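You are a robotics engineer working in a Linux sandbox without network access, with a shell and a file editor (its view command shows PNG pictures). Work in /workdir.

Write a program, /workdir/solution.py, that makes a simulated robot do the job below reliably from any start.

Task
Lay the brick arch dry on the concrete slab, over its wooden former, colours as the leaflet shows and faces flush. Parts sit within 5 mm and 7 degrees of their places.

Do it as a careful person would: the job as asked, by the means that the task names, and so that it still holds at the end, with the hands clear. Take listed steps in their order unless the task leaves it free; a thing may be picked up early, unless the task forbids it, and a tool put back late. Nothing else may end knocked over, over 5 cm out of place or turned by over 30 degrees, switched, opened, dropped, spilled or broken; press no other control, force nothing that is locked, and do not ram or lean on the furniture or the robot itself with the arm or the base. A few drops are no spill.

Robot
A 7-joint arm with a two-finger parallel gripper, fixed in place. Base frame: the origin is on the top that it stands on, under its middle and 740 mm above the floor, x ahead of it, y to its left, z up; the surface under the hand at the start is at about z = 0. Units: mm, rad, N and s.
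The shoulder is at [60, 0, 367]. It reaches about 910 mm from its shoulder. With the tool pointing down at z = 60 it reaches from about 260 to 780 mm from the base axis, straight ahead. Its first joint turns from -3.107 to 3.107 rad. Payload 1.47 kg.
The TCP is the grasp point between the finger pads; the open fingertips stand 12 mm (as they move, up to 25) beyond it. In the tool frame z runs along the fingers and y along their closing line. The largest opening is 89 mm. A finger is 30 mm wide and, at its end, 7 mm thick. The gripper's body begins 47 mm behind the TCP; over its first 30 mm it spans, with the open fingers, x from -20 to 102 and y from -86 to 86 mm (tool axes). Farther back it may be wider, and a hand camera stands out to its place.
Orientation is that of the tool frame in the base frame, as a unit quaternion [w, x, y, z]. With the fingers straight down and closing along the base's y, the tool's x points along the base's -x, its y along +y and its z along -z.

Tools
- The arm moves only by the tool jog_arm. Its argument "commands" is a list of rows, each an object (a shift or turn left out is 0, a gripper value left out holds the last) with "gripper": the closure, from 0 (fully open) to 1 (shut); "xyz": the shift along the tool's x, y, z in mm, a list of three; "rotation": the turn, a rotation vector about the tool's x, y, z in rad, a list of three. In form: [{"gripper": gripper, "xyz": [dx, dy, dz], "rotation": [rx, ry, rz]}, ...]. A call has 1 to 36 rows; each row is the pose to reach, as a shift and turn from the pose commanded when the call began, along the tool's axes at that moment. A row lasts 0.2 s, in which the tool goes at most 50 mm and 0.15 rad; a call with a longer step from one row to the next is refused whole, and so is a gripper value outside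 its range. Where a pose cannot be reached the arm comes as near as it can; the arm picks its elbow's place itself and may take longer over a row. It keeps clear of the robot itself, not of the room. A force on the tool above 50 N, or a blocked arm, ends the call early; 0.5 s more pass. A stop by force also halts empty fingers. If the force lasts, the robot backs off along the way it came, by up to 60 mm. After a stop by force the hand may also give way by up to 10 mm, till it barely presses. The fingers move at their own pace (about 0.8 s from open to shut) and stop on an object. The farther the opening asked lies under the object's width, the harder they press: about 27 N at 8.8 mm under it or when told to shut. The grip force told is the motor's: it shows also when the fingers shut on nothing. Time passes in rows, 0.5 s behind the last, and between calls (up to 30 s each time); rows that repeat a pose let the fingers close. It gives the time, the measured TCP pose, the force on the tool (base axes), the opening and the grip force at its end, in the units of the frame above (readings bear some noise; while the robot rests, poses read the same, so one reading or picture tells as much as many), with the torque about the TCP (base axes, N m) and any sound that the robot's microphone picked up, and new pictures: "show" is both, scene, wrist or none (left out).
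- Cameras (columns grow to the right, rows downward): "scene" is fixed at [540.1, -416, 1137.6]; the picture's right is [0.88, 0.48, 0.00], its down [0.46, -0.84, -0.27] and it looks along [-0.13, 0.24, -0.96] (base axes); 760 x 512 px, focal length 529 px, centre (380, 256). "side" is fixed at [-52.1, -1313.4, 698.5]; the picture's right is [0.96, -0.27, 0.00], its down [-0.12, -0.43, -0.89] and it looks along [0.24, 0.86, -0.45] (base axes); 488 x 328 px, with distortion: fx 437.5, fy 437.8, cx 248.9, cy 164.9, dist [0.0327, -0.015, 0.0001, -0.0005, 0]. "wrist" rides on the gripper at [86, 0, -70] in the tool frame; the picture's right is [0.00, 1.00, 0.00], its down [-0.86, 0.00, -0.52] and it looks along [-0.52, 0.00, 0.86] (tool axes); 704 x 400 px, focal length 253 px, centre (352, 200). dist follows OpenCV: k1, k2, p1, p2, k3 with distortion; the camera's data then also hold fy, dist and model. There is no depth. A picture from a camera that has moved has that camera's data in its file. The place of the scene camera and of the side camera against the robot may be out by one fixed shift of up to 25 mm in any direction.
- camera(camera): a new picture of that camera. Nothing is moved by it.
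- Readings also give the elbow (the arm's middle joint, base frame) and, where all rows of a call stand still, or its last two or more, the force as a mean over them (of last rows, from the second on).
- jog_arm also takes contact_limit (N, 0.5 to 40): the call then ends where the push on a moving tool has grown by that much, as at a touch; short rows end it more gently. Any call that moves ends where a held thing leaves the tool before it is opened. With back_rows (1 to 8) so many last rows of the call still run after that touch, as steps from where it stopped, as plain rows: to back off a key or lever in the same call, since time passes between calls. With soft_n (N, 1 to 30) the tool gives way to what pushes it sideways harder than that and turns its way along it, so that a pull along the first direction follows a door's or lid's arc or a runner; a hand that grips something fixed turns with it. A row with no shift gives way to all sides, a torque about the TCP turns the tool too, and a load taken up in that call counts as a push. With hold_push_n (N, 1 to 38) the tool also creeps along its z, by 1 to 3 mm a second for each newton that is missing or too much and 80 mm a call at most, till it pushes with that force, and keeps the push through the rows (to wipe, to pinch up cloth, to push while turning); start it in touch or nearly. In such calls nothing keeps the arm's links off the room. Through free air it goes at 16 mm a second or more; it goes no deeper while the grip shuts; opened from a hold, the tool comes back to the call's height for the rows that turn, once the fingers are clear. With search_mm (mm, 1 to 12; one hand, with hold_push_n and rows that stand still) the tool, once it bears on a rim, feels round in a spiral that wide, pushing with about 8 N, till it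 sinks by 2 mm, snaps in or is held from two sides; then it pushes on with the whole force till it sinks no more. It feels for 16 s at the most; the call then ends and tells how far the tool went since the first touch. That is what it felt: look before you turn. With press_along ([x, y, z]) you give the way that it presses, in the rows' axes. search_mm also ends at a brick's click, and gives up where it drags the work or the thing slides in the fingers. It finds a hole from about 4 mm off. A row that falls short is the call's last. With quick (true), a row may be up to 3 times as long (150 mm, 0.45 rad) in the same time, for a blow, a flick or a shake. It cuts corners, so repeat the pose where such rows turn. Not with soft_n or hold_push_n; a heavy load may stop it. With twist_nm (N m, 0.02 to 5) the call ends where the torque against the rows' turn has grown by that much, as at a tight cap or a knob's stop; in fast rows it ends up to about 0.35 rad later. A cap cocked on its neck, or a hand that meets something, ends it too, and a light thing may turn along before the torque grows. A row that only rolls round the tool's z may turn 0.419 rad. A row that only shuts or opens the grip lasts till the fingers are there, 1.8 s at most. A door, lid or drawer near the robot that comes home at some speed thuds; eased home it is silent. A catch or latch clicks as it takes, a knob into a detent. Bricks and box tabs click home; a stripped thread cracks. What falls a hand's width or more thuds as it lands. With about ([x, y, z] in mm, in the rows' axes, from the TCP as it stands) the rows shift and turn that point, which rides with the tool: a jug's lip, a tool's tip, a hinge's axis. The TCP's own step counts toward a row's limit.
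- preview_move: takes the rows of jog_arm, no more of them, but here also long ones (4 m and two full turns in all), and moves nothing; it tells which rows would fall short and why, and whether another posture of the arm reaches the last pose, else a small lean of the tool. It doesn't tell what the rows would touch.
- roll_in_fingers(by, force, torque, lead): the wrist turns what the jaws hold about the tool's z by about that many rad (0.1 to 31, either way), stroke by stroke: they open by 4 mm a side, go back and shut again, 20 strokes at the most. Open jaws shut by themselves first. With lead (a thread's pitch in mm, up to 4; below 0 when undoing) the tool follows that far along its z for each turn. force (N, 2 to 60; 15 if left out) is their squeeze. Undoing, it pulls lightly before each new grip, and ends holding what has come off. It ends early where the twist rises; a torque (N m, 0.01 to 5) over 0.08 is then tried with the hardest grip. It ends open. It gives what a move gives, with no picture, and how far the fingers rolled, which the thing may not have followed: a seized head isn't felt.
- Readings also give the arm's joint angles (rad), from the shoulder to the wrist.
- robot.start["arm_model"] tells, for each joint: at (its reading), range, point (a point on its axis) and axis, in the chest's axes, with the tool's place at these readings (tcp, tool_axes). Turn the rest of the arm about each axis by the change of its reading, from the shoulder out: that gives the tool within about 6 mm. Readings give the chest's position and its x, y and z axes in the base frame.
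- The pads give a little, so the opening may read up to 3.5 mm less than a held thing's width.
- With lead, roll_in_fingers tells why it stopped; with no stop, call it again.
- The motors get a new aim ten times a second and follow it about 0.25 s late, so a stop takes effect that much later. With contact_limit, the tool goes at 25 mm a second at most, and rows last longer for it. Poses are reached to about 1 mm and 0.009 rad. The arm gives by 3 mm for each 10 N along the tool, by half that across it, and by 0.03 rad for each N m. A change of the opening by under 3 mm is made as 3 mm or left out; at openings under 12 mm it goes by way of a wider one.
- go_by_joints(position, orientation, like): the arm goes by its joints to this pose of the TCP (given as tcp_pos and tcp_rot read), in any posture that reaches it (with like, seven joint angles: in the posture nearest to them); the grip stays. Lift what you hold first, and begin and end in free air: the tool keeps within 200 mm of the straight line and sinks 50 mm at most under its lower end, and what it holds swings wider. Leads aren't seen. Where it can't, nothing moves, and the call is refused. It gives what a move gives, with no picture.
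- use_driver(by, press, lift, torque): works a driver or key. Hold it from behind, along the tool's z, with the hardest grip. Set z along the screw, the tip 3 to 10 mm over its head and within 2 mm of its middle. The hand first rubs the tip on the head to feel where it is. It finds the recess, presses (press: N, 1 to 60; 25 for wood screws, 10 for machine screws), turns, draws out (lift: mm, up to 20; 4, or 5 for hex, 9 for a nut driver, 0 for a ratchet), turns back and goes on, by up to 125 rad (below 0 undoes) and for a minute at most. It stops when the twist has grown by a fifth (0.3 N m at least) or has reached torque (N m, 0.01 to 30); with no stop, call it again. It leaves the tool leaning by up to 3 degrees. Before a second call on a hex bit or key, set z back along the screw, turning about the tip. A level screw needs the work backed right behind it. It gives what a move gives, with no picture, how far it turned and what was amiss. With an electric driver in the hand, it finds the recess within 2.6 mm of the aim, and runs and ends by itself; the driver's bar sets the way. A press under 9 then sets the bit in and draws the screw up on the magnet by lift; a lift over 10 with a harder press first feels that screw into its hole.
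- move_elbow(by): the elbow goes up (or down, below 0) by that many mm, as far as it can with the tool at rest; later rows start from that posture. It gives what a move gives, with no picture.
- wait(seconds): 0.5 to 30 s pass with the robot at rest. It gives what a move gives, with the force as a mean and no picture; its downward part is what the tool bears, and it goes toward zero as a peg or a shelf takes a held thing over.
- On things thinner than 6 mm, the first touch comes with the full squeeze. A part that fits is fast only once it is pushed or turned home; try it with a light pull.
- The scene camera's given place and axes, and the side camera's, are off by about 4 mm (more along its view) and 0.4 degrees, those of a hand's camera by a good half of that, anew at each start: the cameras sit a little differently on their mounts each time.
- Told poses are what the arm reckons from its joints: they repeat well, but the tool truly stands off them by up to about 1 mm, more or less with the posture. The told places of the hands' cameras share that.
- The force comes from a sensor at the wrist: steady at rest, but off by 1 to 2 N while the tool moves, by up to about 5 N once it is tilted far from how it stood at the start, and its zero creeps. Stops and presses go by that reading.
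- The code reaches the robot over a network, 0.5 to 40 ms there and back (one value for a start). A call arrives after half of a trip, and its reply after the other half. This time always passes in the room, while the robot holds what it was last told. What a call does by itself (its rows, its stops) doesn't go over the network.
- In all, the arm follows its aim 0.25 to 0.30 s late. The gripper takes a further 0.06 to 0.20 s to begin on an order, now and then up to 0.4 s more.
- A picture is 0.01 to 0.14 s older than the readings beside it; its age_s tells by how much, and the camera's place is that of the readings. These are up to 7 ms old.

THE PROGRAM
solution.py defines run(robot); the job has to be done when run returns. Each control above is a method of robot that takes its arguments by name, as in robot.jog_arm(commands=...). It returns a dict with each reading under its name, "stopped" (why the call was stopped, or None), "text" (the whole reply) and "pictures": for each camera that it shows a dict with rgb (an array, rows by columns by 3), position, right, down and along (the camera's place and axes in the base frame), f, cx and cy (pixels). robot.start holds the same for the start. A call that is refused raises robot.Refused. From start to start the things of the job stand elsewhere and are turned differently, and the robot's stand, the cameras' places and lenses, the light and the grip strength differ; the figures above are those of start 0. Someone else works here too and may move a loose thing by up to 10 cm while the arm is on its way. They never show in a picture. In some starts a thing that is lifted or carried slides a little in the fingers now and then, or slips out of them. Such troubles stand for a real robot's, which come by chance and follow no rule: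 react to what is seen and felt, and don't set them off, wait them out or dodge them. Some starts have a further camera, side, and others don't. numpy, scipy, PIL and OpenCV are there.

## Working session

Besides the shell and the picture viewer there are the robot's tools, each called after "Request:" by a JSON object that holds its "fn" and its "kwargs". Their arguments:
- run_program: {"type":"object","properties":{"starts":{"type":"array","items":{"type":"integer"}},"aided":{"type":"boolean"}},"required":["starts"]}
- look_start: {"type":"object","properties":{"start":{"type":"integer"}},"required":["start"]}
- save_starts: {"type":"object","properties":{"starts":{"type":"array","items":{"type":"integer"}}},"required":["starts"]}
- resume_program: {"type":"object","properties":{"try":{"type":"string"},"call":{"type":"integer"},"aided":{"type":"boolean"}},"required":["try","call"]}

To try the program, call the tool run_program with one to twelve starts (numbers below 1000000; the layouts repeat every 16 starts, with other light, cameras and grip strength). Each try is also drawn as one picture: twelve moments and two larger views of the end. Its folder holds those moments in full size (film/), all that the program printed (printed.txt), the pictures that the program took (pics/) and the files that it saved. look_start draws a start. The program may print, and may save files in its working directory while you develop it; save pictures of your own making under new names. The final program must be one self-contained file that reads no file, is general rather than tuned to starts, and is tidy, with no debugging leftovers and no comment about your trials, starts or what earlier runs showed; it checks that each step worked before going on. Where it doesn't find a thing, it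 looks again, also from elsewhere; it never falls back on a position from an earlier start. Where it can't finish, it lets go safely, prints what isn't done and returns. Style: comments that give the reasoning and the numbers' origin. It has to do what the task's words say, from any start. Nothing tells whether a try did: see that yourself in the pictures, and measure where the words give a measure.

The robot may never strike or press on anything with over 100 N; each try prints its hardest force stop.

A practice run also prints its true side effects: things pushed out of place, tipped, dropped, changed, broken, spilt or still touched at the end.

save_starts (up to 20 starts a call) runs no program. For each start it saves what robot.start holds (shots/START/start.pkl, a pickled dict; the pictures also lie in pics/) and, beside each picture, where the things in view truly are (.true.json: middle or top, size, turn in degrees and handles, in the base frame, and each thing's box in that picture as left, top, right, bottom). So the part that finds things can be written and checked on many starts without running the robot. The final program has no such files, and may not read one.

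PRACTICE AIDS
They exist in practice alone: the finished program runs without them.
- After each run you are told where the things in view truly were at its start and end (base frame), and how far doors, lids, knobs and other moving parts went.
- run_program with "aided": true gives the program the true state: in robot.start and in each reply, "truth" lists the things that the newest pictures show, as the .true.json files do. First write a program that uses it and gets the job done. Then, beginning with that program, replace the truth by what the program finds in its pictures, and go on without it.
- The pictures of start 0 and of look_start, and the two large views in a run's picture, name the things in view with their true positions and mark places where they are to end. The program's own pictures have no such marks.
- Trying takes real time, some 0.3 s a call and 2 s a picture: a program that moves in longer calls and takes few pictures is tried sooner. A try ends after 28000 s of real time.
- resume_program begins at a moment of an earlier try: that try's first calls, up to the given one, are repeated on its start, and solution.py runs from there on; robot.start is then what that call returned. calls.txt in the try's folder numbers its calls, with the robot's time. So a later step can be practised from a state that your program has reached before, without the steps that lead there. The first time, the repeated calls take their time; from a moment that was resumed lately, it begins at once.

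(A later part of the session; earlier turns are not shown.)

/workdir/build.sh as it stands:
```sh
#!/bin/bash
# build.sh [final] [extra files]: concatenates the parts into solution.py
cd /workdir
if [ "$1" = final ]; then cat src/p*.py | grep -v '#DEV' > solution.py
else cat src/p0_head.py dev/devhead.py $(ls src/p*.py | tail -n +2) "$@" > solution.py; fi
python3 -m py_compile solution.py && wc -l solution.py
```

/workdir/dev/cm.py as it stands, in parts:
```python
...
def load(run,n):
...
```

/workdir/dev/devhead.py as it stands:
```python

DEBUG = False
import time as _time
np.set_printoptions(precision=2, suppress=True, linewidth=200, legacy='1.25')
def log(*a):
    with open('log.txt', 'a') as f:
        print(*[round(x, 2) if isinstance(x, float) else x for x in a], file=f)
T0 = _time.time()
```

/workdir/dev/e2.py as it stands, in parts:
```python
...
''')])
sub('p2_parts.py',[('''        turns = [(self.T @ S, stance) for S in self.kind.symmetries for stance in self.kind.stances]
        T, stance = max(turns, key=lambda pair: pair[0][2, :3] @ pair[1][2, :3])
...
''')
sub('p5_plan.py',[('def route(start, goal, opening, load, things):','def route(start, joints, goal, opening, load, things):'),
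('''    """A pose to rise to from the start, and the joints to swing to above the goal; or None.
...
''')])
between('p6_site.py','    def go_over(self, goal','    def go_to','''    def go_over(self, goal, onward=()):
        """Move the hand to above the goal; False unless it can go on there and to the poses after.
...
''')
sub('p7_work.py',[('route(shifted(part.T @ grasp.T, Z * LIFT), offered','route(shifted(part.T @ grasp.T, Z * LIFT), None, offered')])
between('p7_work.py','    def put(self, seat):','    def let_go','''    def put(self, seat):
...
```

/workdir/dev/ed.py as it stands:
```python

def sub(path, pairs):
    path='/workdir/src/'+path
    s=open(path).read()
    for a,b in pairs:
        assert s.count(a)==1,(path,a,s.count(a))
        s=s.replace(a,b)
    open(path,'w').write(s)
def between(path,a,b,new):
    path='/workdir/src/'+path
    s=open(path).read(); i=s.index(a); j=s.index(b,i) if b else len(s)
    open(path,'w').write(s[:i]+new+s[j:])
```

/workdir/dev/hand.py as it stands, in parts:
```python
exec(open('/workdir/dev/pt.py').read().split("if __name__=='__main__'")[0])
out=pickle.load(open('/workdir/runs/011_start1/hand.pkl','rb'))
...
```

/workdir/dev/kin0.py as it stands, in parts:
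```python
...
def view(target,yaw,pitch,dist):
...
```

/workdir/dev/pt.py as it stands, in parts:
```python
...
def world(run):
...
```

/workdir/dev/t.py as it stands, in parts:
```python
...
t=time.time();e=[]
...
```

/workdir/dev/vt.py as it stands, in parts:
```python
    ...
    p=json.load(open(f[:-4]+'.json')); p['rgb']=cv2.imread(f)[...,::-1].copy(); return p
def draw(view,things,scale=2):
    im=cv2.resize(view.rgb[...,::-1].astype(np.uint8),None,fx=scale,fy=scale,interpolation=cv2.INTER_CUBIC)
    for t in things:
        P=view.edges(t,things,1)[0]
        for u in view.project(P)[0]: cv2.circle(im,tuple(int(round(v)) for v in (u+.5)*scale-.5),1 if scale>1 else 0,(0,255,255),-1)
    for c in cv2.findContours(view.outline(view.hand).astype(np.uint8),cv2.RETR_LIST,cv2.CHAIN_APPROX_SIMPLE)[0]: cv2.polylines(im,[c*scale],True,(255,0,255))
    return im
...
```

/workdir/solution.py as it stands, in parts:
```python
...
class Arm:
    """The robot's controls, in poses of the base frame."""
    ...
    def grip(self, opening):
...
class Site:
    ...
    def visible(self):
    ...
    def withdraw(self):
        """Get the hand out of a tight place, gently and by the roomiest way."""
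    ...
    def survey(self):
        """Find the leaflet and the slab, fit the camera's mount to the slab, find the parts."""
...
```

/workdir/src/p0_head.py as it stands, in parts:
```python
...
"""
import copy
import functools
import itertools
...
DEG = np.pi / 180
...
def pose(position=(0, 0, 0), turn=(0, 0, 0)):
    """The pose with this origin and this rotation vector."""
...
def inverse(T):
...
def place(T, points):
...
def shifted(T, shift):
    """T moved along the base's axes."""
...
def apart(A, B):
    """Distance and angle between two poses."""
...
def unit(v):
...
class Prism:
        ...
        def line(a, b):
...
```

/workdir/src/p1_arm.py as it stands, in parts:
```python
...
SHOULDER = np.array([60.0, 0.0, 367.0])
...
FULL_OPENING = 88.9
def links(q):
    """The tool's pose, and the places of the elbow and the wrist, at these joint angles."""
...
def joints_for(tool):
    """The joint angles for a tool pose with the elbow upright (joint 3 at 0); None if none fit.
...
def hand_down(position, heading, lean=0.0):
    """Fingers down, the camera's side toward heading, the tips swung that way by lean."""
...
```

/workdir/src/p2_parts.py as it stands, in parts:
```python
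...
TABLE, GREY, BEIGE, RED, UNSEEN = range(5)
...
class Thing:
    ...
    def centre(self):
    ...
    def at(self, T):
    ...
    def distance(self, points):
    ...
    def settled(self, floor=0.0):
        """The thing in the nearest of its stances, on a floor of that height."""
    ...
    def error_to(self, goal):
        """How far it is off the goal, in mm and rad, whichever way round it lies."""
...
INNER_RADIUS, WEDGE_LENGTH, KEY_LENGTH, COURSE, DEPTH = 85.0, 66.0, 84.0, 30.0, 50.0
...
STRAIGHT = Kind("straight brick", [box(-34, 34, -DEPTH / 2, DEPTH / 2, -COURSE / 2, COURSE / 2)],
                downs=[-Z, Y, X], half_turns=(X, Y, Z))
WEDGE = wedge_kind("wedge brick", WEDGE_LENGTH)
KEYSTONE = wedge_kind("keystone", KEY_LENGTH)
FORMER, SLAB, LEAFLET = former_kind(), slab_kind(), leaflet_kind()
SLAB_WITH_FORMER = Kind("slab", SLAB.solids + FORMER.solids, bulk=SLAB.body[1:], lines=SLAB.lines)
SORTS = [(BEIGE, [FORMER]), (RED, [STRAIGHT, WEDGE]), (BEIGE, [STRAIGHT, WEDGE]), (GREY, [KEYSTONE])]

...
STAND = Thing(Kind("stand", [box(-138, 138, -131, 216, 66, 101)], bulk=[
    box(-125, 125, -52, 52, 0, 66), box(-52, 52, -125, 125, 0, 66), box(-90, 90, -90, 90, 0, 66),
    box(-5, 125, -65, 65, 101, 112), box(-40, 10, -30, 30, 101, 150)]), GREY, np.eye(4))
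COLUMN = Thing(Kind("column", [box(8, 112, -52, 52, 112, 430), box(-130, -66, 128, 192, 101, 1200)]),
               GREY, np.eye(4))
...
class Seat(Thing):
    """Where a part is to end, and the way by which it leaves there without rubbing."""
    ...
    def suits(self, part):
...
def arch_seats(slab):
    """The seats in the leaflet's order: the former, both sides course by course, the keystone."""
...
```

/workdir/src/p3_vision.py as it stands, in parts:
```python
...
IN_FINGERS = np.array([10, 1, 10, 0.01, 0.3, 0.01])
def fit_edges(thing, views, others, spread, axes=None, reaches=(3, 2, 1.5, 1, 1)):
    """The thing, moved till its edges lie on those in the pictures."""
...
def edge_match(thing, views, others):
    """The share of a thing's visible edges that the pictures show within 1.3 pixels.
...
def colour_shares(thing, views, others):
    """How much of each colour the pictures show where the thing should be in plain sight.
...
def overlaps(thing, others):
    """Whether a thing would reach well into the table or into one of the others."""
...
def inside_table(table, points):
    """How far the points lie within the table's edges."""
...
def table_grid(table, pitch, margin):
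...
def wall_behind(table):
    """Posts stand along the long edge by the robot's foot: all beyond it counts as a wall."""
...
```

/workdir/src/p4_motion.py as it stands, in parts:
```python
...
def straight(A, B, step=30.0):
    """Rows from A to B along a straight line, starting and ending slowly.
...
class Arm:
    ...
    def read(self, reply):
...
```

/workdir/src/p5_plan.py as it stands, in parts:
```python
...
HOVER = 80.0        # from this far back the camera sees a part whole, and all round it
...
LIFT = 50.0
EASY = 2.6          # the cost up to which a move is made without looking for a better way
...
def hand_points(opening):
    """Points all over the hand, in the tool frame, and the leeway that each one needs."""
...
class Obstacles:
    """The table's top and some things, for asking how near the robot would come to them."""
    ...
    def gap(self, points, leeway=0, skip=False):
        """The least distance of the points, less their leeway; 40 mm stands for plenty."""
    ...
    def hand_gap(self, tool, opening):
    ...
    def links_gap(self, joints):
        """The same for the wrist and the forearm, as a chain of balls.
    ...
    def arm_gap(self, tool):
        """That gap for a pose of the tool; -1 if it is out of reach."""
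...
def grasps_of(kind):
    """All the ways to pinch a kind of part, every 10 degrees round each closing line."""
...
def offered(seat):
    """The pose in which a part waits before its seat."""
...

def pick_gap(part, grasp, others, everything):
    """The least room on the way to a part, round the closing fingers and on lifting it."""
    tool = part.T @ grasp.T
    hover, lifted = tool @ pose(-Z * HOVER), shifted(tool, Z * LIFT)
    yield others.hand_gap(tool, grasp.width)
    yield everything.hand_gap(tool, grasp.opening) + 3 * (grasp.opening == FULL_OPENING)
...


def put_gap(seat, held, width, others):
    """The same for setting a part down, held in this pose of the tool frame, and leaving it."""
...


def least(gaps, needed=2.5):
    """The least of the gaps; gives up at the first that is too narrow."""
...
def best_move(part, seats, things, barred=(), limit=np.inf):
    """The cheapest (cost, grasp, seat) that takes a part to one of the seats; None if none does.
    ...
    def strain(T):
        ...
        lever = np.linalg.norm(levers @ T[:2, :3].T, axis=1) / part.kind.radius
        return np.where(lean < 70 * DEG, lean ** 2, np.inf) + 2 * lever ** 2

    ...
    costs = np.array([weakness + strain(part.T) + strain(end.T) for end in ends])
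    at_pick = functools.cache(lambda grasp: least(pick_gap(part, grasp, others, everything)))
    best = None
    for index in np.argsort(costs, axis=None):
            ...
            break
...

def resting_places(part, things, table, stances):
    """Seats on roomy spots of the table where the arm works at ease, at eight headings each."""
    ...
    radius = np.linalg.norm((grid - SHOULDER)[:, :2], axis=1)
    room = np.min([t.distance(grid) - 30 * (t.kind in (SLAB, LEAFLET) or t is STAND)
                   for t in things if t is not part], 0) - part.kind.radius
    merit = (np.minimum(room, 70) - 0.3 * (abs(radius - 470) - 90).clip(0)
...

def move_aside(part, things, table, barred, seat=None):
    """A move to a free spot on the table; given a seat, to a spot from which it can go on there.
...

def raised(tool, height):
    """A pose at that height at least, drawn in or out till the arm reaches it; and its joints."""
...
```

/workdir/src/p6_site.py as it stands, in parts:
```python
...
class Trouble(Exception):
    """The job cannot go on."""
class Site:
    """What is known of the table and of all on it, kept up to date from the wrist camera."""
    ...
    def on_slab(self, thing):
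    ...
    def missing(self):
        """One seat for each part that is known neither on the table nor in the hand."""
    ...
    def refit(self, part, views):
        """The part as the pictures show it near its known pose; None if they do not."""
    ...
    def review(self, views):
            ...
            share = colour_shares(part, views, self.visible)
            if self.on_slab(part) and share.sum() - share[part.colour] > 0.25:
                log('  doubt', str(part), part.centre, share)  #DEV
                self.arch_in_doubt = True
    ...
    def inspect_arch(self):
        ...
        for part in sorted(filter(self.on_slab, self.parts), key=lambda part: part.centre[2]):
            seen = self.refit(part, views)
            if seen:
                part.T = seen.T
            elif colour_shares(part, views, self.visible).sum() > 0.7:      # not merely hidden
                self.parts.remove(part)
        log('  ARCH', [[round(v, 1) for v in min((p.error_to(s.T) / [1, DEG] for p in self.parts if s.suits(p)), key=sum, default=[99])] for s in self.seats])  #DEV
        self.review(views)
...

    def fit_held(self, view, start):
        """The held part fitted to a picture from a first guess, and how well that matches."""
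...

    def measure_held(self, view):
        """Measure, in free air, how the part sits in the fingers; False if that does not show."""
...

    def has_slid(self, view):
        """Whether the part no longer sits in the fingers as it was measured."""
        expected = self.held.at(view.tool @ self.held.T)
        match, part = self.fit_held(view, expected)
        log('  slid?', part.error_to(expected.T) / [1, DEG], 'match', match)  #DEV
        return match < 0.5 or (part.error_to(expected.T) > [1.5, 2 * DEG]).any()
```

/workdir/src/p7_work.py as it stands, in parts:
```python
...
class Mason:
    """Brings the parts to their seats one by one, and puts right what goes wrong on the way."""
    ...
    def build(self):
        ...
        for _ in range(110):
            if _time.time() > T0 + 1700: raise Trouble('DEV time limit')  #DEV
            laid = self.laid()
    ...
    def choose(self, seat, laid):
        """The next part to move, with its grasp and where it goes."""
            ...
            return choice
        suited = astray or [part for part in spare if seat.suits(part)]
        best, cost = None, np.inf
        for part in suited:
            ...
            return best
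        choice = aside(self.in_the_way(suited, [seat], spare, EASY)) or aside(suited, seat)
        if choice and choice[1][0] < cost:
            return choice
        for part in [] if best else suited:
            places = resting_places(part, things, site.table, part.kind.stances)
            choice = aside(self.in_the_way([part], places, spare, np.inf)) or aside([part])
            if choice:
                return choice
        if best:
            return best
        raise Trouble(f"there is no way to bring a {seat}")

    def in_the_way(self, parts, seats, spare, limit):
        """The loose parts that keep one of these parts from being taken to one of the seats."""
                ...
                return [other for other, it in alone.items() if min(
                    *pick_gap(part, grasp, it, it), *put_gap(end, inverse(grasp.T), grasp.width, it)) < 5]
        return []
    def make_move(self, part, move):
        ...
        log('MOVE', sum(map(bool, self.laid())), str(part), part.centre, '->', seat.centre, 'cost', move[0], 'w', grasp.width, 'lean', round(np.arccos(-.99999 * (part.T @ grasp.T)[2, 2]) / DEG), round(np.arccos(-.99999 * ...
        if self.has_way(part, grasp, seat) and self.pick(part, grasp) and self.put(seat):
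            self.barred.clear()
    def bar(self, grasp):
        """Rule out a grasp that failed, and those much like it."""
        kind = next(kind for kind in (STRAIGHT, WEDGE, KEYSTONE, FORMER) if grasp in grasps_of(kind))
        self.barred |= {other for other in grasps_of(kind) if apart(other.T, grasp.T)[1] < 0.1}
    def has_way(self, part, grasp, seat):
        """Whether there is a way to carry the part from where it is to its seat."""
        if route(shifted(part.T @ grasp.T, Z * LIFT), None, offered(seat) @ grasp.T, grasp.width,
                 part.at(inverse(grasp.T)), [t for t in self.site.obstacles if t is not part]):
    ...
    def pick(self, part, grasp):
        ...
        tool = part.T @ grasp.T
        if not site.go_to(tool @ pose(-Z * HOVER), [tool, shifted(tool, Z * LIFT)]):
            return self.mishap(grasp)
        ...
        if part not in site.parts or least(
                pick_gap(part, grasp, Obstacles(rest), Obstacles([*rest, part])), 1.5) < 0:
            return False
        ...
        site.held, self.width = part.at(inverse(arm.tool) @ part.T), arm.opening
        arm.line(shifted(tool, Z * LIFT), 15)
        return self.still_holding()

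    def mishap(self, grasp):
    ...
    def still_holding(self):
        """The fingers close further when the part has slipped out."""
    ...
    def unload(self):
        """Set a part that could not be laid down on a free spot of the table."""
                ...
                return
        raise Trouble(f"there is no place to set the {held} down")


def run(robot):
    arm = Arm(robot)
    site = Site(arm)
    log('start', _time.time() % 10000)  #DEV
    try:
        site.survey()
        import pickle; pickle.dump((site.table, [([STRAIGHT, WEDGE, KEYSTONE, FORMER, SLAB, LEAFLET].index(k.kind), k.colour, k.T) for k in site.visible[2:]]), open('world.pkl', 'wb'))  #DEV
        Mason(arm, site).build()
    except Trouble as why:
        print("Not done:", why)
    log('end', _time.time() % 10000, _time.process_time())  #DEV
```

```bash
cd /workdir && grep -v "^    jog" runs/012_start4/log.txt | cut -c1-200; cat dev/pt.py
```

```text
start 7174.92
slab [435.89   3.92  20.51] [ 0.   -0.    0.78] mount [ 2.35  0.21 -0.67] [-0.83  1.9   2.32] 17 leaflet [496.24 435.69  50.37] 0.9
found 16 missing
MOVE 0 wooden former [ 219.13 -207.79   51.31] -> [ -85. -301.   22.] cost 1.76 w 30.0 lean 3 20 real 7272.53
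  refit wooden former [ 218.1  -209.53   50.73] moved [-1.04 -1.74 -0.59] 3.67 match 0.28 0.54 0.99 False
found 16 missing
MOVE 0 wooden former [ 179.88 -157.39   21.87] -> [ -85. -301.   22.] cost 1.87 w 30.0 lean 20 20 real 7296.35
  no way
end 7301.61 33.42
# offline planner test on a try's world.pkl
import sys; args=sys.argv[1:]; sys.argv=sys.argv[:1]
exec(open('/workdir/dev/vt.py').read().split("if __name__")[0])
import time as _time, os
for f in ('p4_motion','p5_plan','p6_site','p7_work'): exec(open(f'/workdir/src/{f}.py').read())
KINDS=[STRAIGHT,WEDGE,KEYSTONE,FORMER,SLAB,LEAFLET]
def world(run):
    table,w=pickle.load(open(run+'/world.pkl','rb'))
    things=[Thing(KINDS[k],c,T) for k,c,T in w]
    site=Site(None); site.table=table; site.wall=wall_behind(table)
    site.slab=[t for t in things if t.kind is SLAB][0]; site.seats=arch_seats(site.slab.T)
    site.fixtures+=[t for t in things if t.kind in KINDS[4:]]; site.parts=[t for t in things if t.kind in KINDS[:4]]
    return site
def play(site,steps=40,verbose=True):
    m=Mason(None,site); out=[]; at=hand_down([450,0,370],0)
    for _ in range(steps):
        laid=m.laid()
        if all(laid): break
        t0=time.time(); k=laid.index(None)
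        try: part,(c,g,end)=m.choose(site.seats[k],laid)
        except Trouble as e: out.append(f'TROUBLE {k} {e} {time.time()-t0:.0f}s'); break
        tool=part.T@g.T
        there=route(at,None,tool@pose(-Z*HOVER),g.opening,None,site.obstacles)
        back=route(shifted(tool,Z*LIFT),None,offered(end)@g.T,g.width,part.at(inverse(g.T)),[t for t in site.obstacles if t is not part])
        lean=lambda T: round(np.degrees(np.arccos(-(T@g.T)[2,2])))
        out.append(f'{k}{"" if site.on_slab(end) else " ASIDE"+str(part.centre.round())}:{c:.1f} w{g.width:.0f} {lean(part.T)}/{lean(end.T)}'+(f' {time.time()-t0:.0f}s' if time.time()-t0>3 else '')+('' if there and back else f' NOROUTE{bool(there)}{bool(back)}'))
        if not(there and back): m.bar(g); continue
        m.barred.clear(); part.T=end.T if site.on_slab(end) else part.at(end.T).settled().T; at=end.T@g.T@pose(-Z*HOVER)
    return out
if __name__=='__main__':
    for run in [os.path.dirname(p) for p in sorted(glob.glob('/workdir/runs/'+args[0]+'/world.pkl'))]:
        t0=time.time(); print(run[14:],' | '.join(play(world(run))),round(time.time()-t0))
```

```bash
cd /workdir/dev && cat > e1.py <<'E'
from ed import *
between('p5_plan.py','def pick_gap(','def put_gap(','''def way_off(part):
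    """The shifts that lift a part; from under the robot's plate it is first drawn out."""
    points = place(part.T, part.kind.skin)
    for out in (distance * way for distance in range(0, 150, 10) for way in (X, Y, -Y, -X)):
        if min(STAND.distance(points + out + height * Z).min() for height in (30, 60, 90)) > 6:
            break
    return [out + 5 * Z, out + LIFT * Z] if out.any() else [LIFT * Z]


def pick_gap(part, grasp, shifts, others, everything):
    """The least room on the way to a part, round the closing fingers and on lifting it."""
    tool = part.T @ grasp.T
    hover = tool @ pose(-Z * HOVER)
    yield others.hand_gap(tool, grasp.width)
    yield everything.hand_gap(tool, grasp.opening) + 3 * (grasp.opening == FULL_OPENING)
    yield from (others.arm_gap(T) for T in (tool, hover, shifted(tool, shifts[-1])))
    for share in (0.25, 0.6, 1):
        yield others.hand_gap(tool @ pose(-Z * HOVER * share), grasp.opening)
        yield others.hand_gap(shifted(hover, Z * 120 * share), grasp.opening)
        for a, b in zip([0 * Z, *shifts], shifts):
            yield others.hand_gap(shifted(tool, a + (b - a) * share), grasp.width)


''')
sub('p5_plan.py',[('''    at_pick = functools.cache(lambda grasp: least(pick_gap(part, grasp, others, everything)))
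''','''    shifts = way_off(part)
    at_pick = functools.cache(lambda grasp: least(pick_gap(part, grasp, shifts, others, everything)))
'''),
('''    room = np.min([t.distance(grid) - 30 * (t.kind in (SLAB, LEAFLET) or t is STAND)
''','''    room = np.min([t.distance(grid) - 40 * (t.kind not in PART_KINDS)
'''),
])
sub('p2_parts.py',[('''SORTS = [''','''PART_KINDS = [STRAIGHT, WEDGE, KEYSTONE, FORMER]
SORTS = [''')])
between('p5_plan.py','def raised(',None,'''def elbow_free(joints):
    """Whether the elbow is far enough from the mast for go_by_joints to take the pose."""
    return joints is not None and COLUMN.distance(links(joints)[1]) > 115


def raised(tool, height):
    """A pose at that height at least, drawn in or out till the arm reaches it; and its joints."""
    offset = (tool[:3, 3] - SHOULDER) * [1, 1, 0]
    toward_easy = unit(offset) * np.sign(450 - np.linalg.norm(offset))
    for pull in range(0, 300, 30):
        trial = shifted(tool, pull * toward_easy + max(height - tool[2, 3], 0) * Z)
        joints = joints_for(trial)
        if elbow_free(joints):
            return trial, joints
    return tool, None


def route(start, joints, goal, opening, load, things):
    """A pose to rise to from the start, and the joints to swing to above the goal; or None.

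    joints are the angles at the start, if they are known; they hold where no rise is needed.

    The lowest way is taken that keeps 20 mm from all known things and passes above any brick,
    known or not, that rests on the table. Only if there is none do its ends slant sideways.
    """
    obstacles = Obstacles(things)
    carried = np.zeros((0, 3)) if load is None else place(load.T, load.kind.skin)
    points, leeway = hand_points(2 * round(opening / 2))
    points, leeway = np.vstack([points, carried]), np.r_[leeway, np.zeros(len(carried))]

    def clear_swing(angles):
        outline = place(links(angles)[0], points)
        return (outline[:, 2].min() > KEY_LENGTH + 10 and obstacles.gap(outline, leeway) > 20
                and obstacles.links_gap(angles) > 0)

    def way_up(end, height, asides):
        for aside in asides:
            up, angles = raised(shifted(end, aside), height)
            if end is start and joints is not None and apart(up, start)[0] < 5:
                up, angles = start, joints
            if elbow_free(angles) and clear_swing(angles) and all(
                    obstacles.gap(place(T, points), leeway) > 1
                    for T in straight(end, up, 20) if apart(end, T)[0] > 15):
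                return up, angles
        return None, None

    ring = [pose(turn=Z * angle)[:3, 0] for angle in np.arange(0, 360, 60) * DEG]
    for asides in ([0 * Z], [0 * Z] + [far * way for far in (50, 110) for way in ring]):
        for height in range(100, 500, 30):
            (up, first), (_, last) = way_up(start, height, asides), way_up(goal, height, asides)
            if first is not None and last is not None:
                steps = int(abs(last - first) @ [25, 25, 25, 20, 8, 10, 5]) + 2     # of about 30 mm
                if all(map(clear_swing, np.linspace(first, last, steps))):
                    return up, last
    return None
''')
sub('p6_site.py',[('''            seen = self.refit(part, views)
            if seen:
                part.T = seen.T
            elif colour_shares(part, views, self.visible).sum() > 0.7:      # not merely hidden
                self.parts.remove(part)
''','''            # Each part was measured from nearer by, so that stands unless this fits far better.
            seen, before = self.refit(part, views), edge_match(part, views, self.visible)
            share = colour_shares(part, views, self.visible)
            if seen and edge_match(seen, views, [t for t in self.visible if t is not part]) > before + 0.2:
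                part.T = seen.T
            elif not seen and share.sum() > 0.7 and min(before, share[part.colour]) < 0.6:
                self.parts.remove(part)
        for seat in self.seats:     # a part that is missed may simply be in its seat
            if any(seat.suits(other) for other in self.missing()) and not overlaps(seat, self.parts):
                seen = self.refit(Thing(seat.kind, seat.colour, seat.T), views)
                if seen and colour_shares(seen, views, self.visible)[seat.colour] > 0.7:
                    self.parts.append(seen)
'''),
('''            if self.on_slab(part) and share.sum() - share[part.colour] > 0.25:
''','''            if self.on_slab(part) and share.sum() - share[part.colour] > 0.5:
'''),
])
between('p6_site.py','    def fit_held(','    def measure_held(','''    def held_match(self, view, part):
        share = colour_shares(part, [view], self.parts)
        return edge_match(part, [view], self.parts) - (share.sum() - share[part.colour])

    def fit_held(self, view, start):
        """The held part fitted to a picture from a first guess, and how well that matches."""
        part = fit_edges(start, [view], self.parts, IN_FINGERS, view.tool @ pose(Z * 6),
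                         reaches=(6, 4, 2, 1.5, 1))
        return self.held_match(view, part), part

''')
between('p6_site.py','    def has_slid(',None,'''    def has_slid(self, view):
        """Whether another pose in the fingers now fits the picture clearly better, or none does."""
        expected = self.held.at(view.tool @ self.held.T)
        before, (match, part) = self.held_match(view, expected), self.fit_held(view, expected)
        moved = (part.error_to(expected.T) > [1.5, 2 * DEG]).any()
        log('  slid?', part.error_to(expected.T) / [1, DEG], 'match', match, before)  #DEV
        return moved and match > before + 0.12 or max(before, match) < 0.4
''')
sub('p7_work.py',[('''                    *pick_gap(part, grasp, it, it), *put_gap''','''                    *pick_gap(part, grasp, way_off(part), it, it), *put_gap'''),
('''kind in (STRAIGHT, WEDGE, KEYSTONE, FORMER) if''','''kind in PART_KINDS if'''),
('''route(shifted(part.T @ grasp.T, Z * LIFT), None''','''route(shifted(part.T @ grasp.T, way_off(part)[-1]), None'''),
('''[tool, shifted(tool, Z * LIFT)]''','''[tool, shifted(tool, way_off(part)[-1])]'''),
('''pick_gap(part, grasp, Obstacles(rest)''','''pick_gap(part, grasp, way_off(part), Obstacles(rest)'''),
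('''        arm.line(shifted(tool, Z * LIFT), 15)
        return self.still_holding()
''','''        for shift in way_off(part):
            if not arm.line(shifted(tool, shift), 15):
                break
        return self.still_holding()
'''),
])
E
python3 e1.py; cd ..; sed -i 's/shifted(tool,Z\*LIFT)/shifted(tool,way_off(part)[-1])/' dev/pt.py; ./build.sh; (python3 dev/pt.py '006_start8' &  python3 dev/pt.py '012_start4'; wait)
```

```text
1909 solution.py
012_start4 TROUBLE 0 there is no way to bring a wooden former 4s 4
006_start8 0:0.0 w44 0/0 | 1:1.0 w50 20/20 4s | 2:1.0 w50 20/20 | 3:1.3 w50 20/20 | 4 ASIDE[455. 502.  36.]:0.0 w50 0/0 | 4 ASIDE[506. 684.  15.]:3.1 w50 60/60 | 4:0.7 w50 10/10 | 5:0.6 w50 0/0 | 6:0.6 w50 0/0 | 7:0.1 w50 0/0 | 8:1.1 w50 40/40 | 9:0.2 w50 10/10 | 10:0.2 w50 0/20 | 11:0.3 w50 20/20 | TROUBLE 12 there is no way to bring a beige wedge brick 4s 21
```

```bash
cd /workdir && cat >> dev/pt.py <<'E'
def draw(site,extra=(),sc=.5):
    im=np.full((int(1700*sc),int(1300*sc),3),255,np.uint8)
    px=lambda p:np.c_[(p[:,0]+350)*sc,(950-p[:,1])*sc].astype(np.int32)
    cv2.polylines(im,[px(site.table)],True,(120,120,0))
    for t in [*site.fixtures,*site.parts,*extra]:
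        for s in t.kind.body:
            c={GREY:(90,90,90),BEIGE:(60,170,210),RED:(0,0,220)}[t.colour]
            cv2.polylines(im,[cv2.convexHull(px(place(t.T,s.corners)))],True,(0,200,0) if any(t is e for e in extra) else c)
    return im
E
python3 - <<'E'
import re
s=open('/workdir/dev/pt.py').read()
i=s.index("if __name__"); j=s.index("def draw")
open('/workdir/dev/pt.py','w').write(s[:i]+s[j:]+s[i:j])
E
cat > dev/t1.py <<'E'
exec(open('/workdir/dev/pt.py').read().split("if __name__=='__main__':\n    for run")[0])
s=world('/workdir/runs/012_start4'); f=[p for p in s.parts if p.kind is FORMER][0]
pl=resting_places(f,s.obstacles,s.table,FORMER.stances[:1]); print(len(pl),way_off(f))
s8=world('/workdir/runs/006_start8')
cv2.imwrite('/workdir/v/a.png',np.hstack([draw(s,pl[::8]),draw(s8)]))
E
python3 dev/t1.py
```

```text
Traceback (most recent call last):
  File "/workdir/dev/t1.py", line 1, in <module>
    exec(open('/workdir/dev/pt.py').read().split("if __name__=='__main__':\n    for run")[0])
    ~~~~^^^^^^^^^^^^^^^^^^^^^^^^^^^^^^^^^^^^^^^^^^^^^^^^^^^^^^^^^^^^^^^^^^^^^^^^^^^^^^^^^^^^^
  File "<string>", line 3
    exec(open('/workdir/dev/vt.py').read().split("def draw(site,extra=(),sc=.5):
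                                                 ^
SyntaxError: unterminated string literal (detected at line 3)
```

View /workdir/v/a.png

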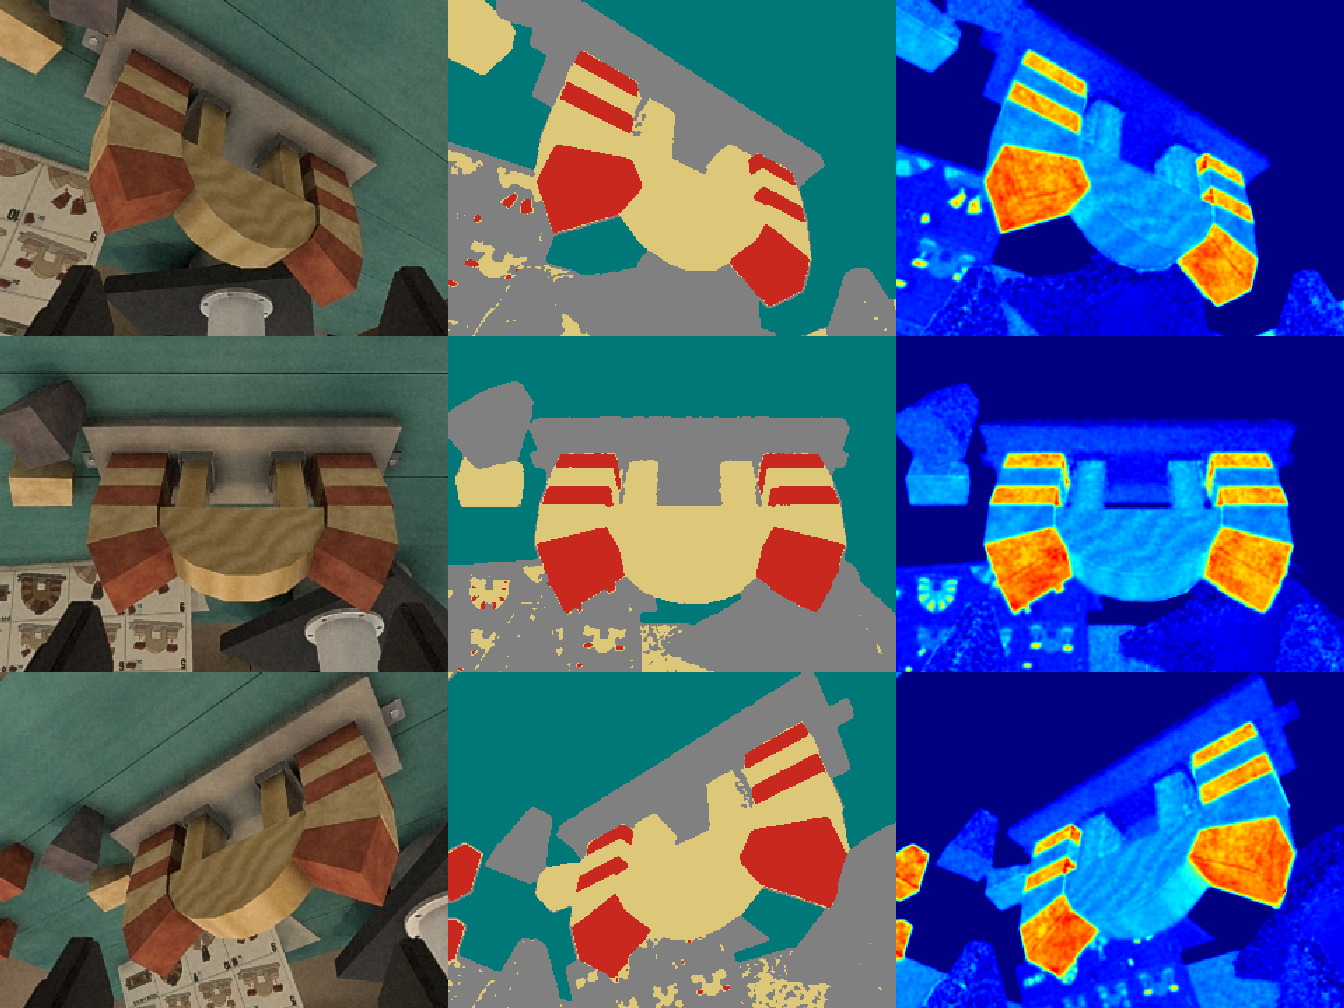

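```bash
cd /workdir && cat > dev/pt.py <<'E'
# offline planner test on a try's world.pkl:  pt.py '<run glob>'
import sys,glob,os,time,pickle
sys.path.insert(0,'/workdir'); import solution; from solution import *
solution.log=lambda *a:None
KINDS=[STRAIGHT,WEDGE,KEYSTONE,FORMER,SLAB,LEAFLET]
def world(run):
    table,w=pickle.load(open('/workdir/runs/'+run+'/world.pkl','rb'))
    things=[Thing(KINDS[k],c,T) for k,c,T in w]
    site=Site(None); site.table=table; site.wall=wall_behind(table)
    site.slab=[t for t in things if t.kind is SLAB][0]; site.seats=arch_seats(site.slab.T)
    site.fixtures+=[t for t in things if t.kind in KINDS[4:]]; site.parts=[t for t in things if t.kind in KINDS[:4]]
    return site
def play(site,steps=40,upto=16):
    m=Mason(None,site); out=[]; at=hand_down([450,0,370],0)
    for _ in range(steps):
        laid=m.laid()
        if all(laid[:upto]): break
        t0=time.time(); k=laid.index(None)
        try: part,(c,g,end)=m.choose(site.seats[k],laid)
        except Trouble as e: out.append(f'TROUBLE {k} {e} {time.time()-t0:.0f}s'); break
        tool=part.T@g.T
        there=route(at,None,tool@pose(-Z*HOVER),g.opening,None,site.obstacles)
        back=route(shifted(tool,way_off(part)[-1]),None,offered(end)@g.T,g.width,part.at(inverse(g.T)),[t for t in site.obstacles if t is not part])
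        lean=lambda T: round(np.degrees(np.arccos(-(T@g.T)[2,2]*.99999)))
        out.append(f'{k}{"" if site.on_slab(end) else " ASIDE"+str(part.centre.round().astype(int))}:{c:.1f}'+(f' w{g.width:.0f} {lean(part.T)}/{lean(end.T)}' if c>1.3 else '')+(f' {time.time()-t0:.0f}s' if time.time()-t0>5 else '')+('' if there and back else f' NOROUTE{bool(there)}{bool(back)}'))
        if not(there and back): m.bar(g); continue
        m.barred.clear(); part.T=end.T if site.on_slab(end) else part.at(end.T).settled().T; at=end.T@g.T@pose(-Z*HOVER)
    else: out.append('TROUBLE endless')
    return out
def draw(site,extra=(),sc=.45):
    im=np.full((int(1700*sc),int(1300*sc),3),255,np.uint8)
    px=lambda p:np.c_[(p[:,0]+350)*sc,(950-p[:,1])*sc].astype(np.int32)
    cv2.polylines(im,[px(site.table)],True,(120,120,0))
    for t in [*site.fixtures,*site.parts,*extra]:
        for s in t.kind.body:
            c={GREY:(90,90,90),BEIGE:(60,170,210),RED:(0,0,220)}[t.colour]
            cv2.polylines(im,[cv2.convexHull(px(place(t.T,s.corners)))],True,(0,200,0) if any(t is e for e in extra) else c)
    return im
if __name__=='__main__':
    for run in [os.path.dirname(p)[14:] for a in sys.argv[1:] for p in sorted(glob.glob('/workdir/runs/'+a+'/world.pkl'))]:
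        t0=time.time(); print(run,' | '.join(play(world(run))),round(time.time()-t0),flush=True)
E
cat > dev/t1.py <<'E'
from pt import *
s=world('012_start4'); f=[p for p in s.parts if p.kind is FORMER][0]
pl=resting_places(f,s.obstacles,s.table,FORMER.stances[:1]); print(len(pl),way_off(f))
s8=world('006_start8')
cv2.imwrite('/workdir/v/a.png',np.hstack([draw(s,pl[::8]),draw(s8)]))
E
cd dev && python3 t1.py
```

```text
0 [array([ 0.,  0., 50.])]
```

View /workdir/v/a.png

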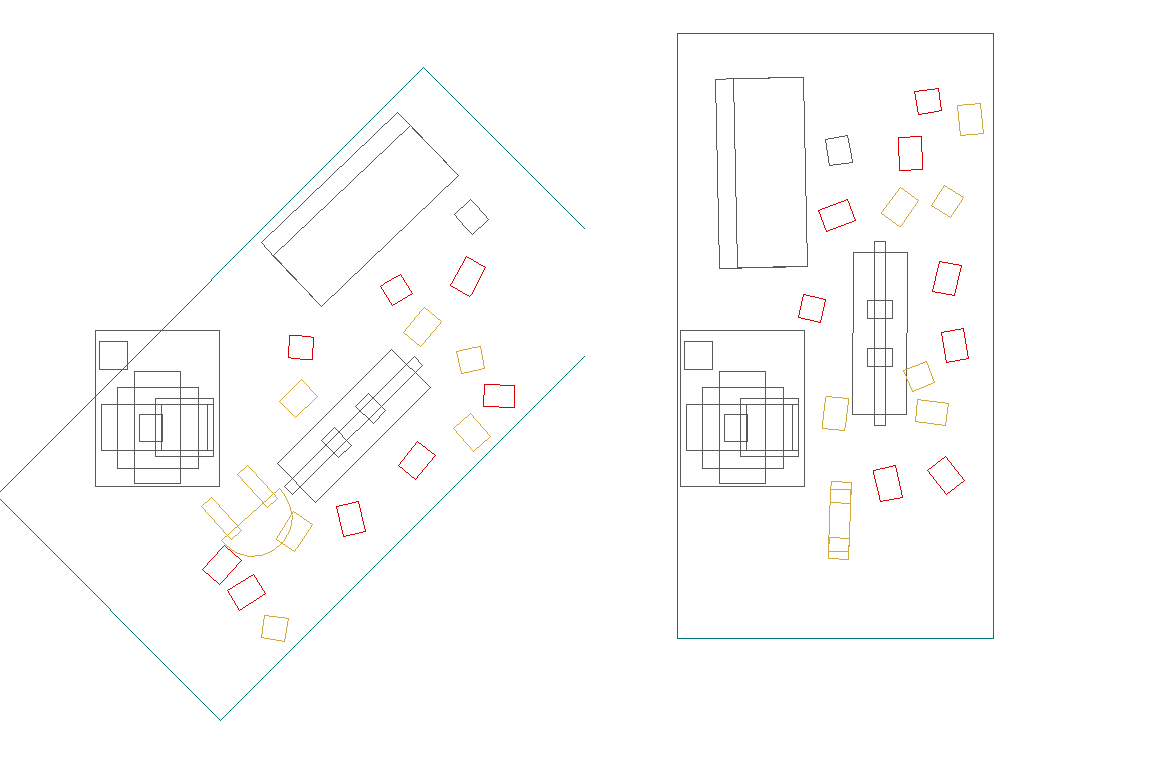

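```bash
cd /workdir/dev && cat > e2.py <<'E'
from ed import *
between('p5_plan.py','def resting_places(','def move_aside(','''def can_take(part, things):
    """Whether an easy grasp, with the hand leaning by 50 degrees at most, gets the part out."""
    others, everything, shifts = Obstacles(things), Obstacles([*things, part]), way_off(part)
    return any(least(pick_gap(part, grasp, shifts, others, everything), 5) > 0
               for grasp in sorted(grasps_of(part.kind), key=lambda grasp: -grasp.bearing)
               if (part.T @ grasp.T)[2, 2] < -np.cos(50 * DEG))


def resting_places(part, things, table, stances):
    """Seats on roomy spots of the table where the arm works at ease, at eight headings each."""
    rest = [thing for thing in things if thing is not part]
    grid = table_grid(table, 25, 75) + 25 * Z
    radius = np.linalg.norm((grid - SHOULDER)[:, :2], axis=1)
    # The hand reaches over loose parts, but not over the fixed things.
    room = np.min([t.distance(grid) - 40 * (t.kind not in PART_KINDS) for t in rest], 0)
    merit = (np.minimum(room - part.kind.radius, 70) - 0.3 * (abs(radius - 470) - 90).clip(0)
             - 0.02 * np.linalg.norm(grid - part.centre, axis=1))
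    merit[(room < 45) | (radius < 270) | (radius > 680)] = -np.inf
    seats = []
    for _ in range(4):
        if merit.max() > -np.inf:
            spot = grid[merit.argmax()]
            merit[np.linalg.norm(grid - spot, axis=1) < 110] = -np.inf
            bearing = np.arctan2(spot[1], spot[0] - SHOULDER[0])
            turns = np.arange(0, 180 if part.kind is STRAIGHT else 360, 45) * DEG
            seats += [Seat(part.kind, part.colour, pose(spot * [1, 1, 0], Z * (bearing + a)) @ T, Z)
                      for a in turns for T in stances]
    obstacles = Obstacles(rest, table=False)
    return [seat for seat in seats if obstacles.gap(place(seat.T, seat.kind.skin)) > 12
            and inside_table(table, place(seat.T, seat.kind.corners)).min() > 20]


''')
sub('p7_work.py',[('''        suited = astray or [part for part in spare if seat.suits(part)]
''','''        # So does what the finished arch would shut in.
        finished = [site.wall, *site.fixtures, *site.seats]
        cornered = [part for part in spare if part not in astray and part not in self.stay_put
                    and site.slab.distance(part.centre) < 160 and not can_take(part, finished)]
        for part in [] if astray else cornered:
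            move = best_move(part, [seat] * seat.suits(part), things, self.barred, EASY)
            choice = (part, move) if move else aside([part])
            if choice:
                return choice
        suited = astray or [part for part in spare if seat.suits(part)]
'''.replace(" and part not in self.stay_put","")),
])
E
python3 e2.py; cd ..; ./build.sh; cd dev; (python3 pt.py '006_start8' '012_start0' '012_start1' &  python3 pt.py '012_start[2-4]'; wait)
```

```text
1929 solution.py
012_start2 0:0.1 6s | 1:1.0 | 2:1.0 | 3:0.7 | 4:0.7 | 5:0.6 | 6:1.0 | 7:0.2 | 8:1.1 | 9:0.2 | 10:0.2 | 11:0.3 | 12 ASIDE[ 218 -119   21]:0.7 | 12:0.4 | 13:0.1 | 14:0.1 | 15:0.0 27
006_start8 0 ASIDE[206  29  21]:0.9 | 0:0.0 | 1:1.0 | 2:1.0 | 3:1.3 w50 20/20 | 4 ASIDE[455 502  36]:0.0 | 4 ASIDE[506 684  15]:3.1 w50 60/60 | 4:0.7 | 5:0.6 | 6:0.6 | 7:0.1 | 8:0.1 | 9:0.2 | 10:0.2 | 11:0.3 | 12:0.3 | 13:0.1 | 14 ASIDE[413 725  36]:1.7 w52 40/40 | 14:0.1 | 15:0.0 31
012_start0 0:0.0 | 1:1.1 6s | 2:1.0 | 3:0.7 | 4:0.7 | 5:0.6 | 6:0.6 | 7:0.5 | 8:0.9 | 9:0.2 | 10:0.3 | 11:0.3 | 12:0.3 | 13:0.1 | 14:0.1 | 15:0.0 21
012_start3 0:0.1 | 1:1.0 | 2:1.0 | 3:0.7 | 4:0.7 | 5:0.8 | 6 ASIDE[508 -49  15]:0.7 | 6:0.6 | 7:0.1 | 8:0.1 | 9:0.2 | 10:0.2 | 11:0.3 | 12:0.3 | 13:0.1 | 14:0.1 | 15 ASIDE[793  85  46]:0.2 | 15:0.0 28
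012_start4 0 ASIDE[759  70  15]:0.6 | TROUBLE 0 there is no way to bring a wooden former 6s 10
012_start1 0:0.0 | 1:1.0 | 2:1.0 | 3:0.7 | 4:0.7 | 5:0.7 | 6:0.7 | 7:0.1 | 8:0.1 | 9:0.2 | 10:0.5 | 11:0.3 | 12:0.3 | 13:0.1 | 14:0.1 | 15:0.0 17
```

```bash
cd /workdir/dev && cat > t1.py <<'E'
from pt import *
s=world('012_start4'); f=[p for p in s.parts if p.kind is FORMER][0]
def desc(g): 
    return f'w{g.width:.0f} p{g.middle.round().astype(int)} z{g.T[:3,2].round(2)}'
def picks(part,things):
    rest=[t for t in things if t is not part]; o,e=Obstacles(rest),Obstacles(rest+[part]); sh=way_off(part)
    return [g for g in grasps_of(part.kind) if (part.T@g.T)[2,2]<-np.cos(70*DEG) and least(pick_gap(part,g,sh,o,e))>0]
def summary(gs):
    d={}
    for g in gs: d.setdefault((round(g.width),round(np.degrees(np.arctan2(g.T[1,2] if g.width<35 else g.T[0,2],-g.T[2,2])))),0); d[(round(g.width),round(np.degrees(np.arctan2(g.T[1,2] if g.width<35 else g.T[0,2],-g.T[2,2]))))]+=1
    return sorted(d.items())
print(f.T.round(2)); print('toppled',summary(picks(f,s.obstacles)))
fixed=[s.wall]+s.fixtures
print('toppled, no loose',summary(picks(f,fixed)))
for k in range(3):
    pl=resting_places(f,s.obstacles,s.table,FORMER.stances[k:k+1]); print(k,len(pl),{tuple(p.centre[:2].round()) for p in pl})
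    T=pose([500,-100,0],Z*1.3)@FORMER.stances[k]; print('  free',summary(picks(f.at(T),[s.wall,STAND,COLUMN])))
o=Obstacles(fixed); print('seat',summary([g for g in grasps_of(FORMER) if (s.seats[0].T@g.T)[2,2]<-np.cos(70*DEG) and least(put_gap(s.seats[0],inverse(g.T),g.width,o))>0]))
E
python3 t1.py
```

```text
[[  -0.75    0.2     0.64  153.5 ]
 [  -0.67   -0.22   -0.71 -134.38]
 [  -0.     -0.96    0.29   21.1 ]
 [   0.      0.      0.      1.  ]]
toppled [((30, 70), 12)]
toppled, no loose [((30, 70), 12)]
0 6 {(-85.0, -301.0), (40.0, -426.0)}
  free [((44, -60), 186), ((44, -50), 196), ((44, -40), 218), ((44, -30), 212), ((44, -20), 222), ((44, -10), 212), ((44, 0), 222), ((44, 10), 212), ((44, 20), 222), ((44, 30), 212), ((44, 40), 218), ((44, 50), 196), ((44, 60), 186), ((44, 70), 155)]
1 0 set()
  free [((30, 50), 16), ((30, 60), 34), ((30, 70), 98), ((30, 80), 93), ((30, 90), 70), ((30, 100), 68), ((30, 110), 62), ((30, 120), 52)]
2 7 {(-85.0, -301.0), (40.0, -426.0)}
  free [((44, 20), 211), ((44, 30), 212), ((44, 40), 218), ((44, 50), 196), ((44, 60), 186), ((44, 70), 156), ((44, 80), 136), ((44, 90), 104), ((44, 100), 78), ((44, 110), 62), ((44, 120), 42), ((44, 130), 25), ((44, 140), 14), ((44, 150), 2)]
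seat [((30, -70), 27), ((30, -60), 137), ((30, -50), 175), ((30, -40), 165), ((30, -30), 145), ((30, -20), 183), ((30, -10), 200), ((30, 0), 200), ((30, 10), 200), ((30, 20), 192), ((30, 30), 188), ((30, 40), 180), ((30, 50), 176), ((30, 60), 160), ((44, -70), 303), ((44, -60), 448), ((44, -50), 450), ((44, -40), 450), ((44, -30), 450), ((44, -20), 450), ((44, -10), 450), ((44, 0), 450), ((44, 10), 450), ((44, 20), 450), ((44, 30), 450), ((44, 40), 430), ((44, 50), 383), ((44, 60), 367)]
```

```bash
cd /workdir/dev && cat > e3.py <<'E'
from ed import *
sub('p5_plan.py',[('lean < 70 * DEG','lean < 76 * DEG')])
between('p7_work.py','''        choice = aside(self.in_the_way(suited, [seat], spare, EASY))''','''    def in_the_way(''','''        choice = aside(self.in_the_way(suited, [seat], spare, EASY)) or aside(suited, seat)
        if choice and choice[1][0] < cost:
            return choice
        choice = best or aside(self.in_the_way(suited, [seat], spare, np.inf))
        for part in suited:     # at last any other spot or stance is worth a try
            places = resting_places(part, things, site.table, part.kind.stances)
            choice = choice or aside([part]) or aside(self.in_the_way([part], places, spare, np.inf))
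        if not choice:
            raise Trouble(f"there is no way to bring a {seat}")
        return choice

''')
E
python3 e3.py; cd ..; ./build.sh; cd dev; python3 pt.py '012_start4'
```

```text
1928 solution.py
012_start4 0 ASIDE[759  70  15]:0.6 8s | 0:2.2 w44 73/0 | 1:1.0 | 2:1.0 | 3:0.7 | 4:0.7 | 5:0.6 | 6:1.6 w50 10/10 | 7:0.1 | 8:0.4 | 9:0.2 | 10:0.5 | 11:0.3 | 12:0.4 | 13:0.1 | 14:0.1 | 15 ASIDE[698 468  47]:1.7 w57 20/20 | 15:0.0 30
```

```bash
cd /workdir/dev && cat > e4.py <<'E'
from ed import *
between('p7_work.py','''        raise Trouble(f"there is no place to set the {held} down")''',None,'''        raise Trouble(f"there is no place to set the {held} down")

    def give_up(self):
        """Leave nothing in the fingers and the hand clear of the work."""
        arm, site = self.arm, self.site
        with contextlib.suppress(Trouble):
            for _ in range(3):
                if site.held:
                    self.unload()
        if site.held:       # straight down till it rests on something
            arm.line(shifted(arm.aim, -Z * arm.aim[2, 3]), contact_limit=5)
            arm.grip(self.width + 14)
            site.held = None
        if site.wall and Obstacles(site.obstacles).hand_gap(arm.aim, arm.opening) < 40:
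            site.withdraw()


def run(robot):
    arm = Arm(robot)
    site = Site(arm)
    mason = Mason(arm, site)
    log('start', _time.time() % 10000)  #DEV
    try:
        site.survey()
        dump(site, 'world.pkl')  #DEV
        mason.build()
        print("The arch is laid.")
    except (Trouble, robot.Refused) as why:
        dump(site, 'last.pkl')  #DEV
        print(f"Stopped: {why}.")
        with contextlib.suppress(robot.Refused):
            mason.give_up()
        left = [str(seat) for seat, part in zip(site.seats, mason.laid()) if not part]
        print("Not laid:", ", ".join(left) or "nothing, but the last check was not made")
    log('end', _time.time() % 10000, _time.process_time())  #DEV
''')
sub('p0_head.py',[('import copy\n','import contextlib\nimport copy\n')])
sub('p7_work.py',[('''        if self.has_way(part, grasp, seat) and''','''        dump(self.site, f'state{self.arm.time:.0f}.pkl')  #DEV
        if self.has_way(part, grasp, seat) and''')])
E
python3 e4.py; cat >> devhead.py <<'E'
def dump(site, name):
    import pickle
    if site.table is not None:
        pickle.dump((site.table, [([STRAIGHT, WEDGE, KEYSTONE, FORMER, SLAB, LEAFLET].index(k.kind), k.colour, k.T) for k in site.visible[2:]]), open(name, 'wb'))
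E
sed -i "s|def world(run):|def world(run,name='world'):|; s|run+'/world.pkl','rb'|run+'/'+name+'.pkl','rb'|" pt.py; cd ..; sed -i 's/T0 + 1700/T0 + 2200/' src/p7_work.py; ./build.sh; python3 -m pyflakes solution.py 2>&1 | head
```

```text
1955 solution.py
python3.13: No module named pyflakes
```

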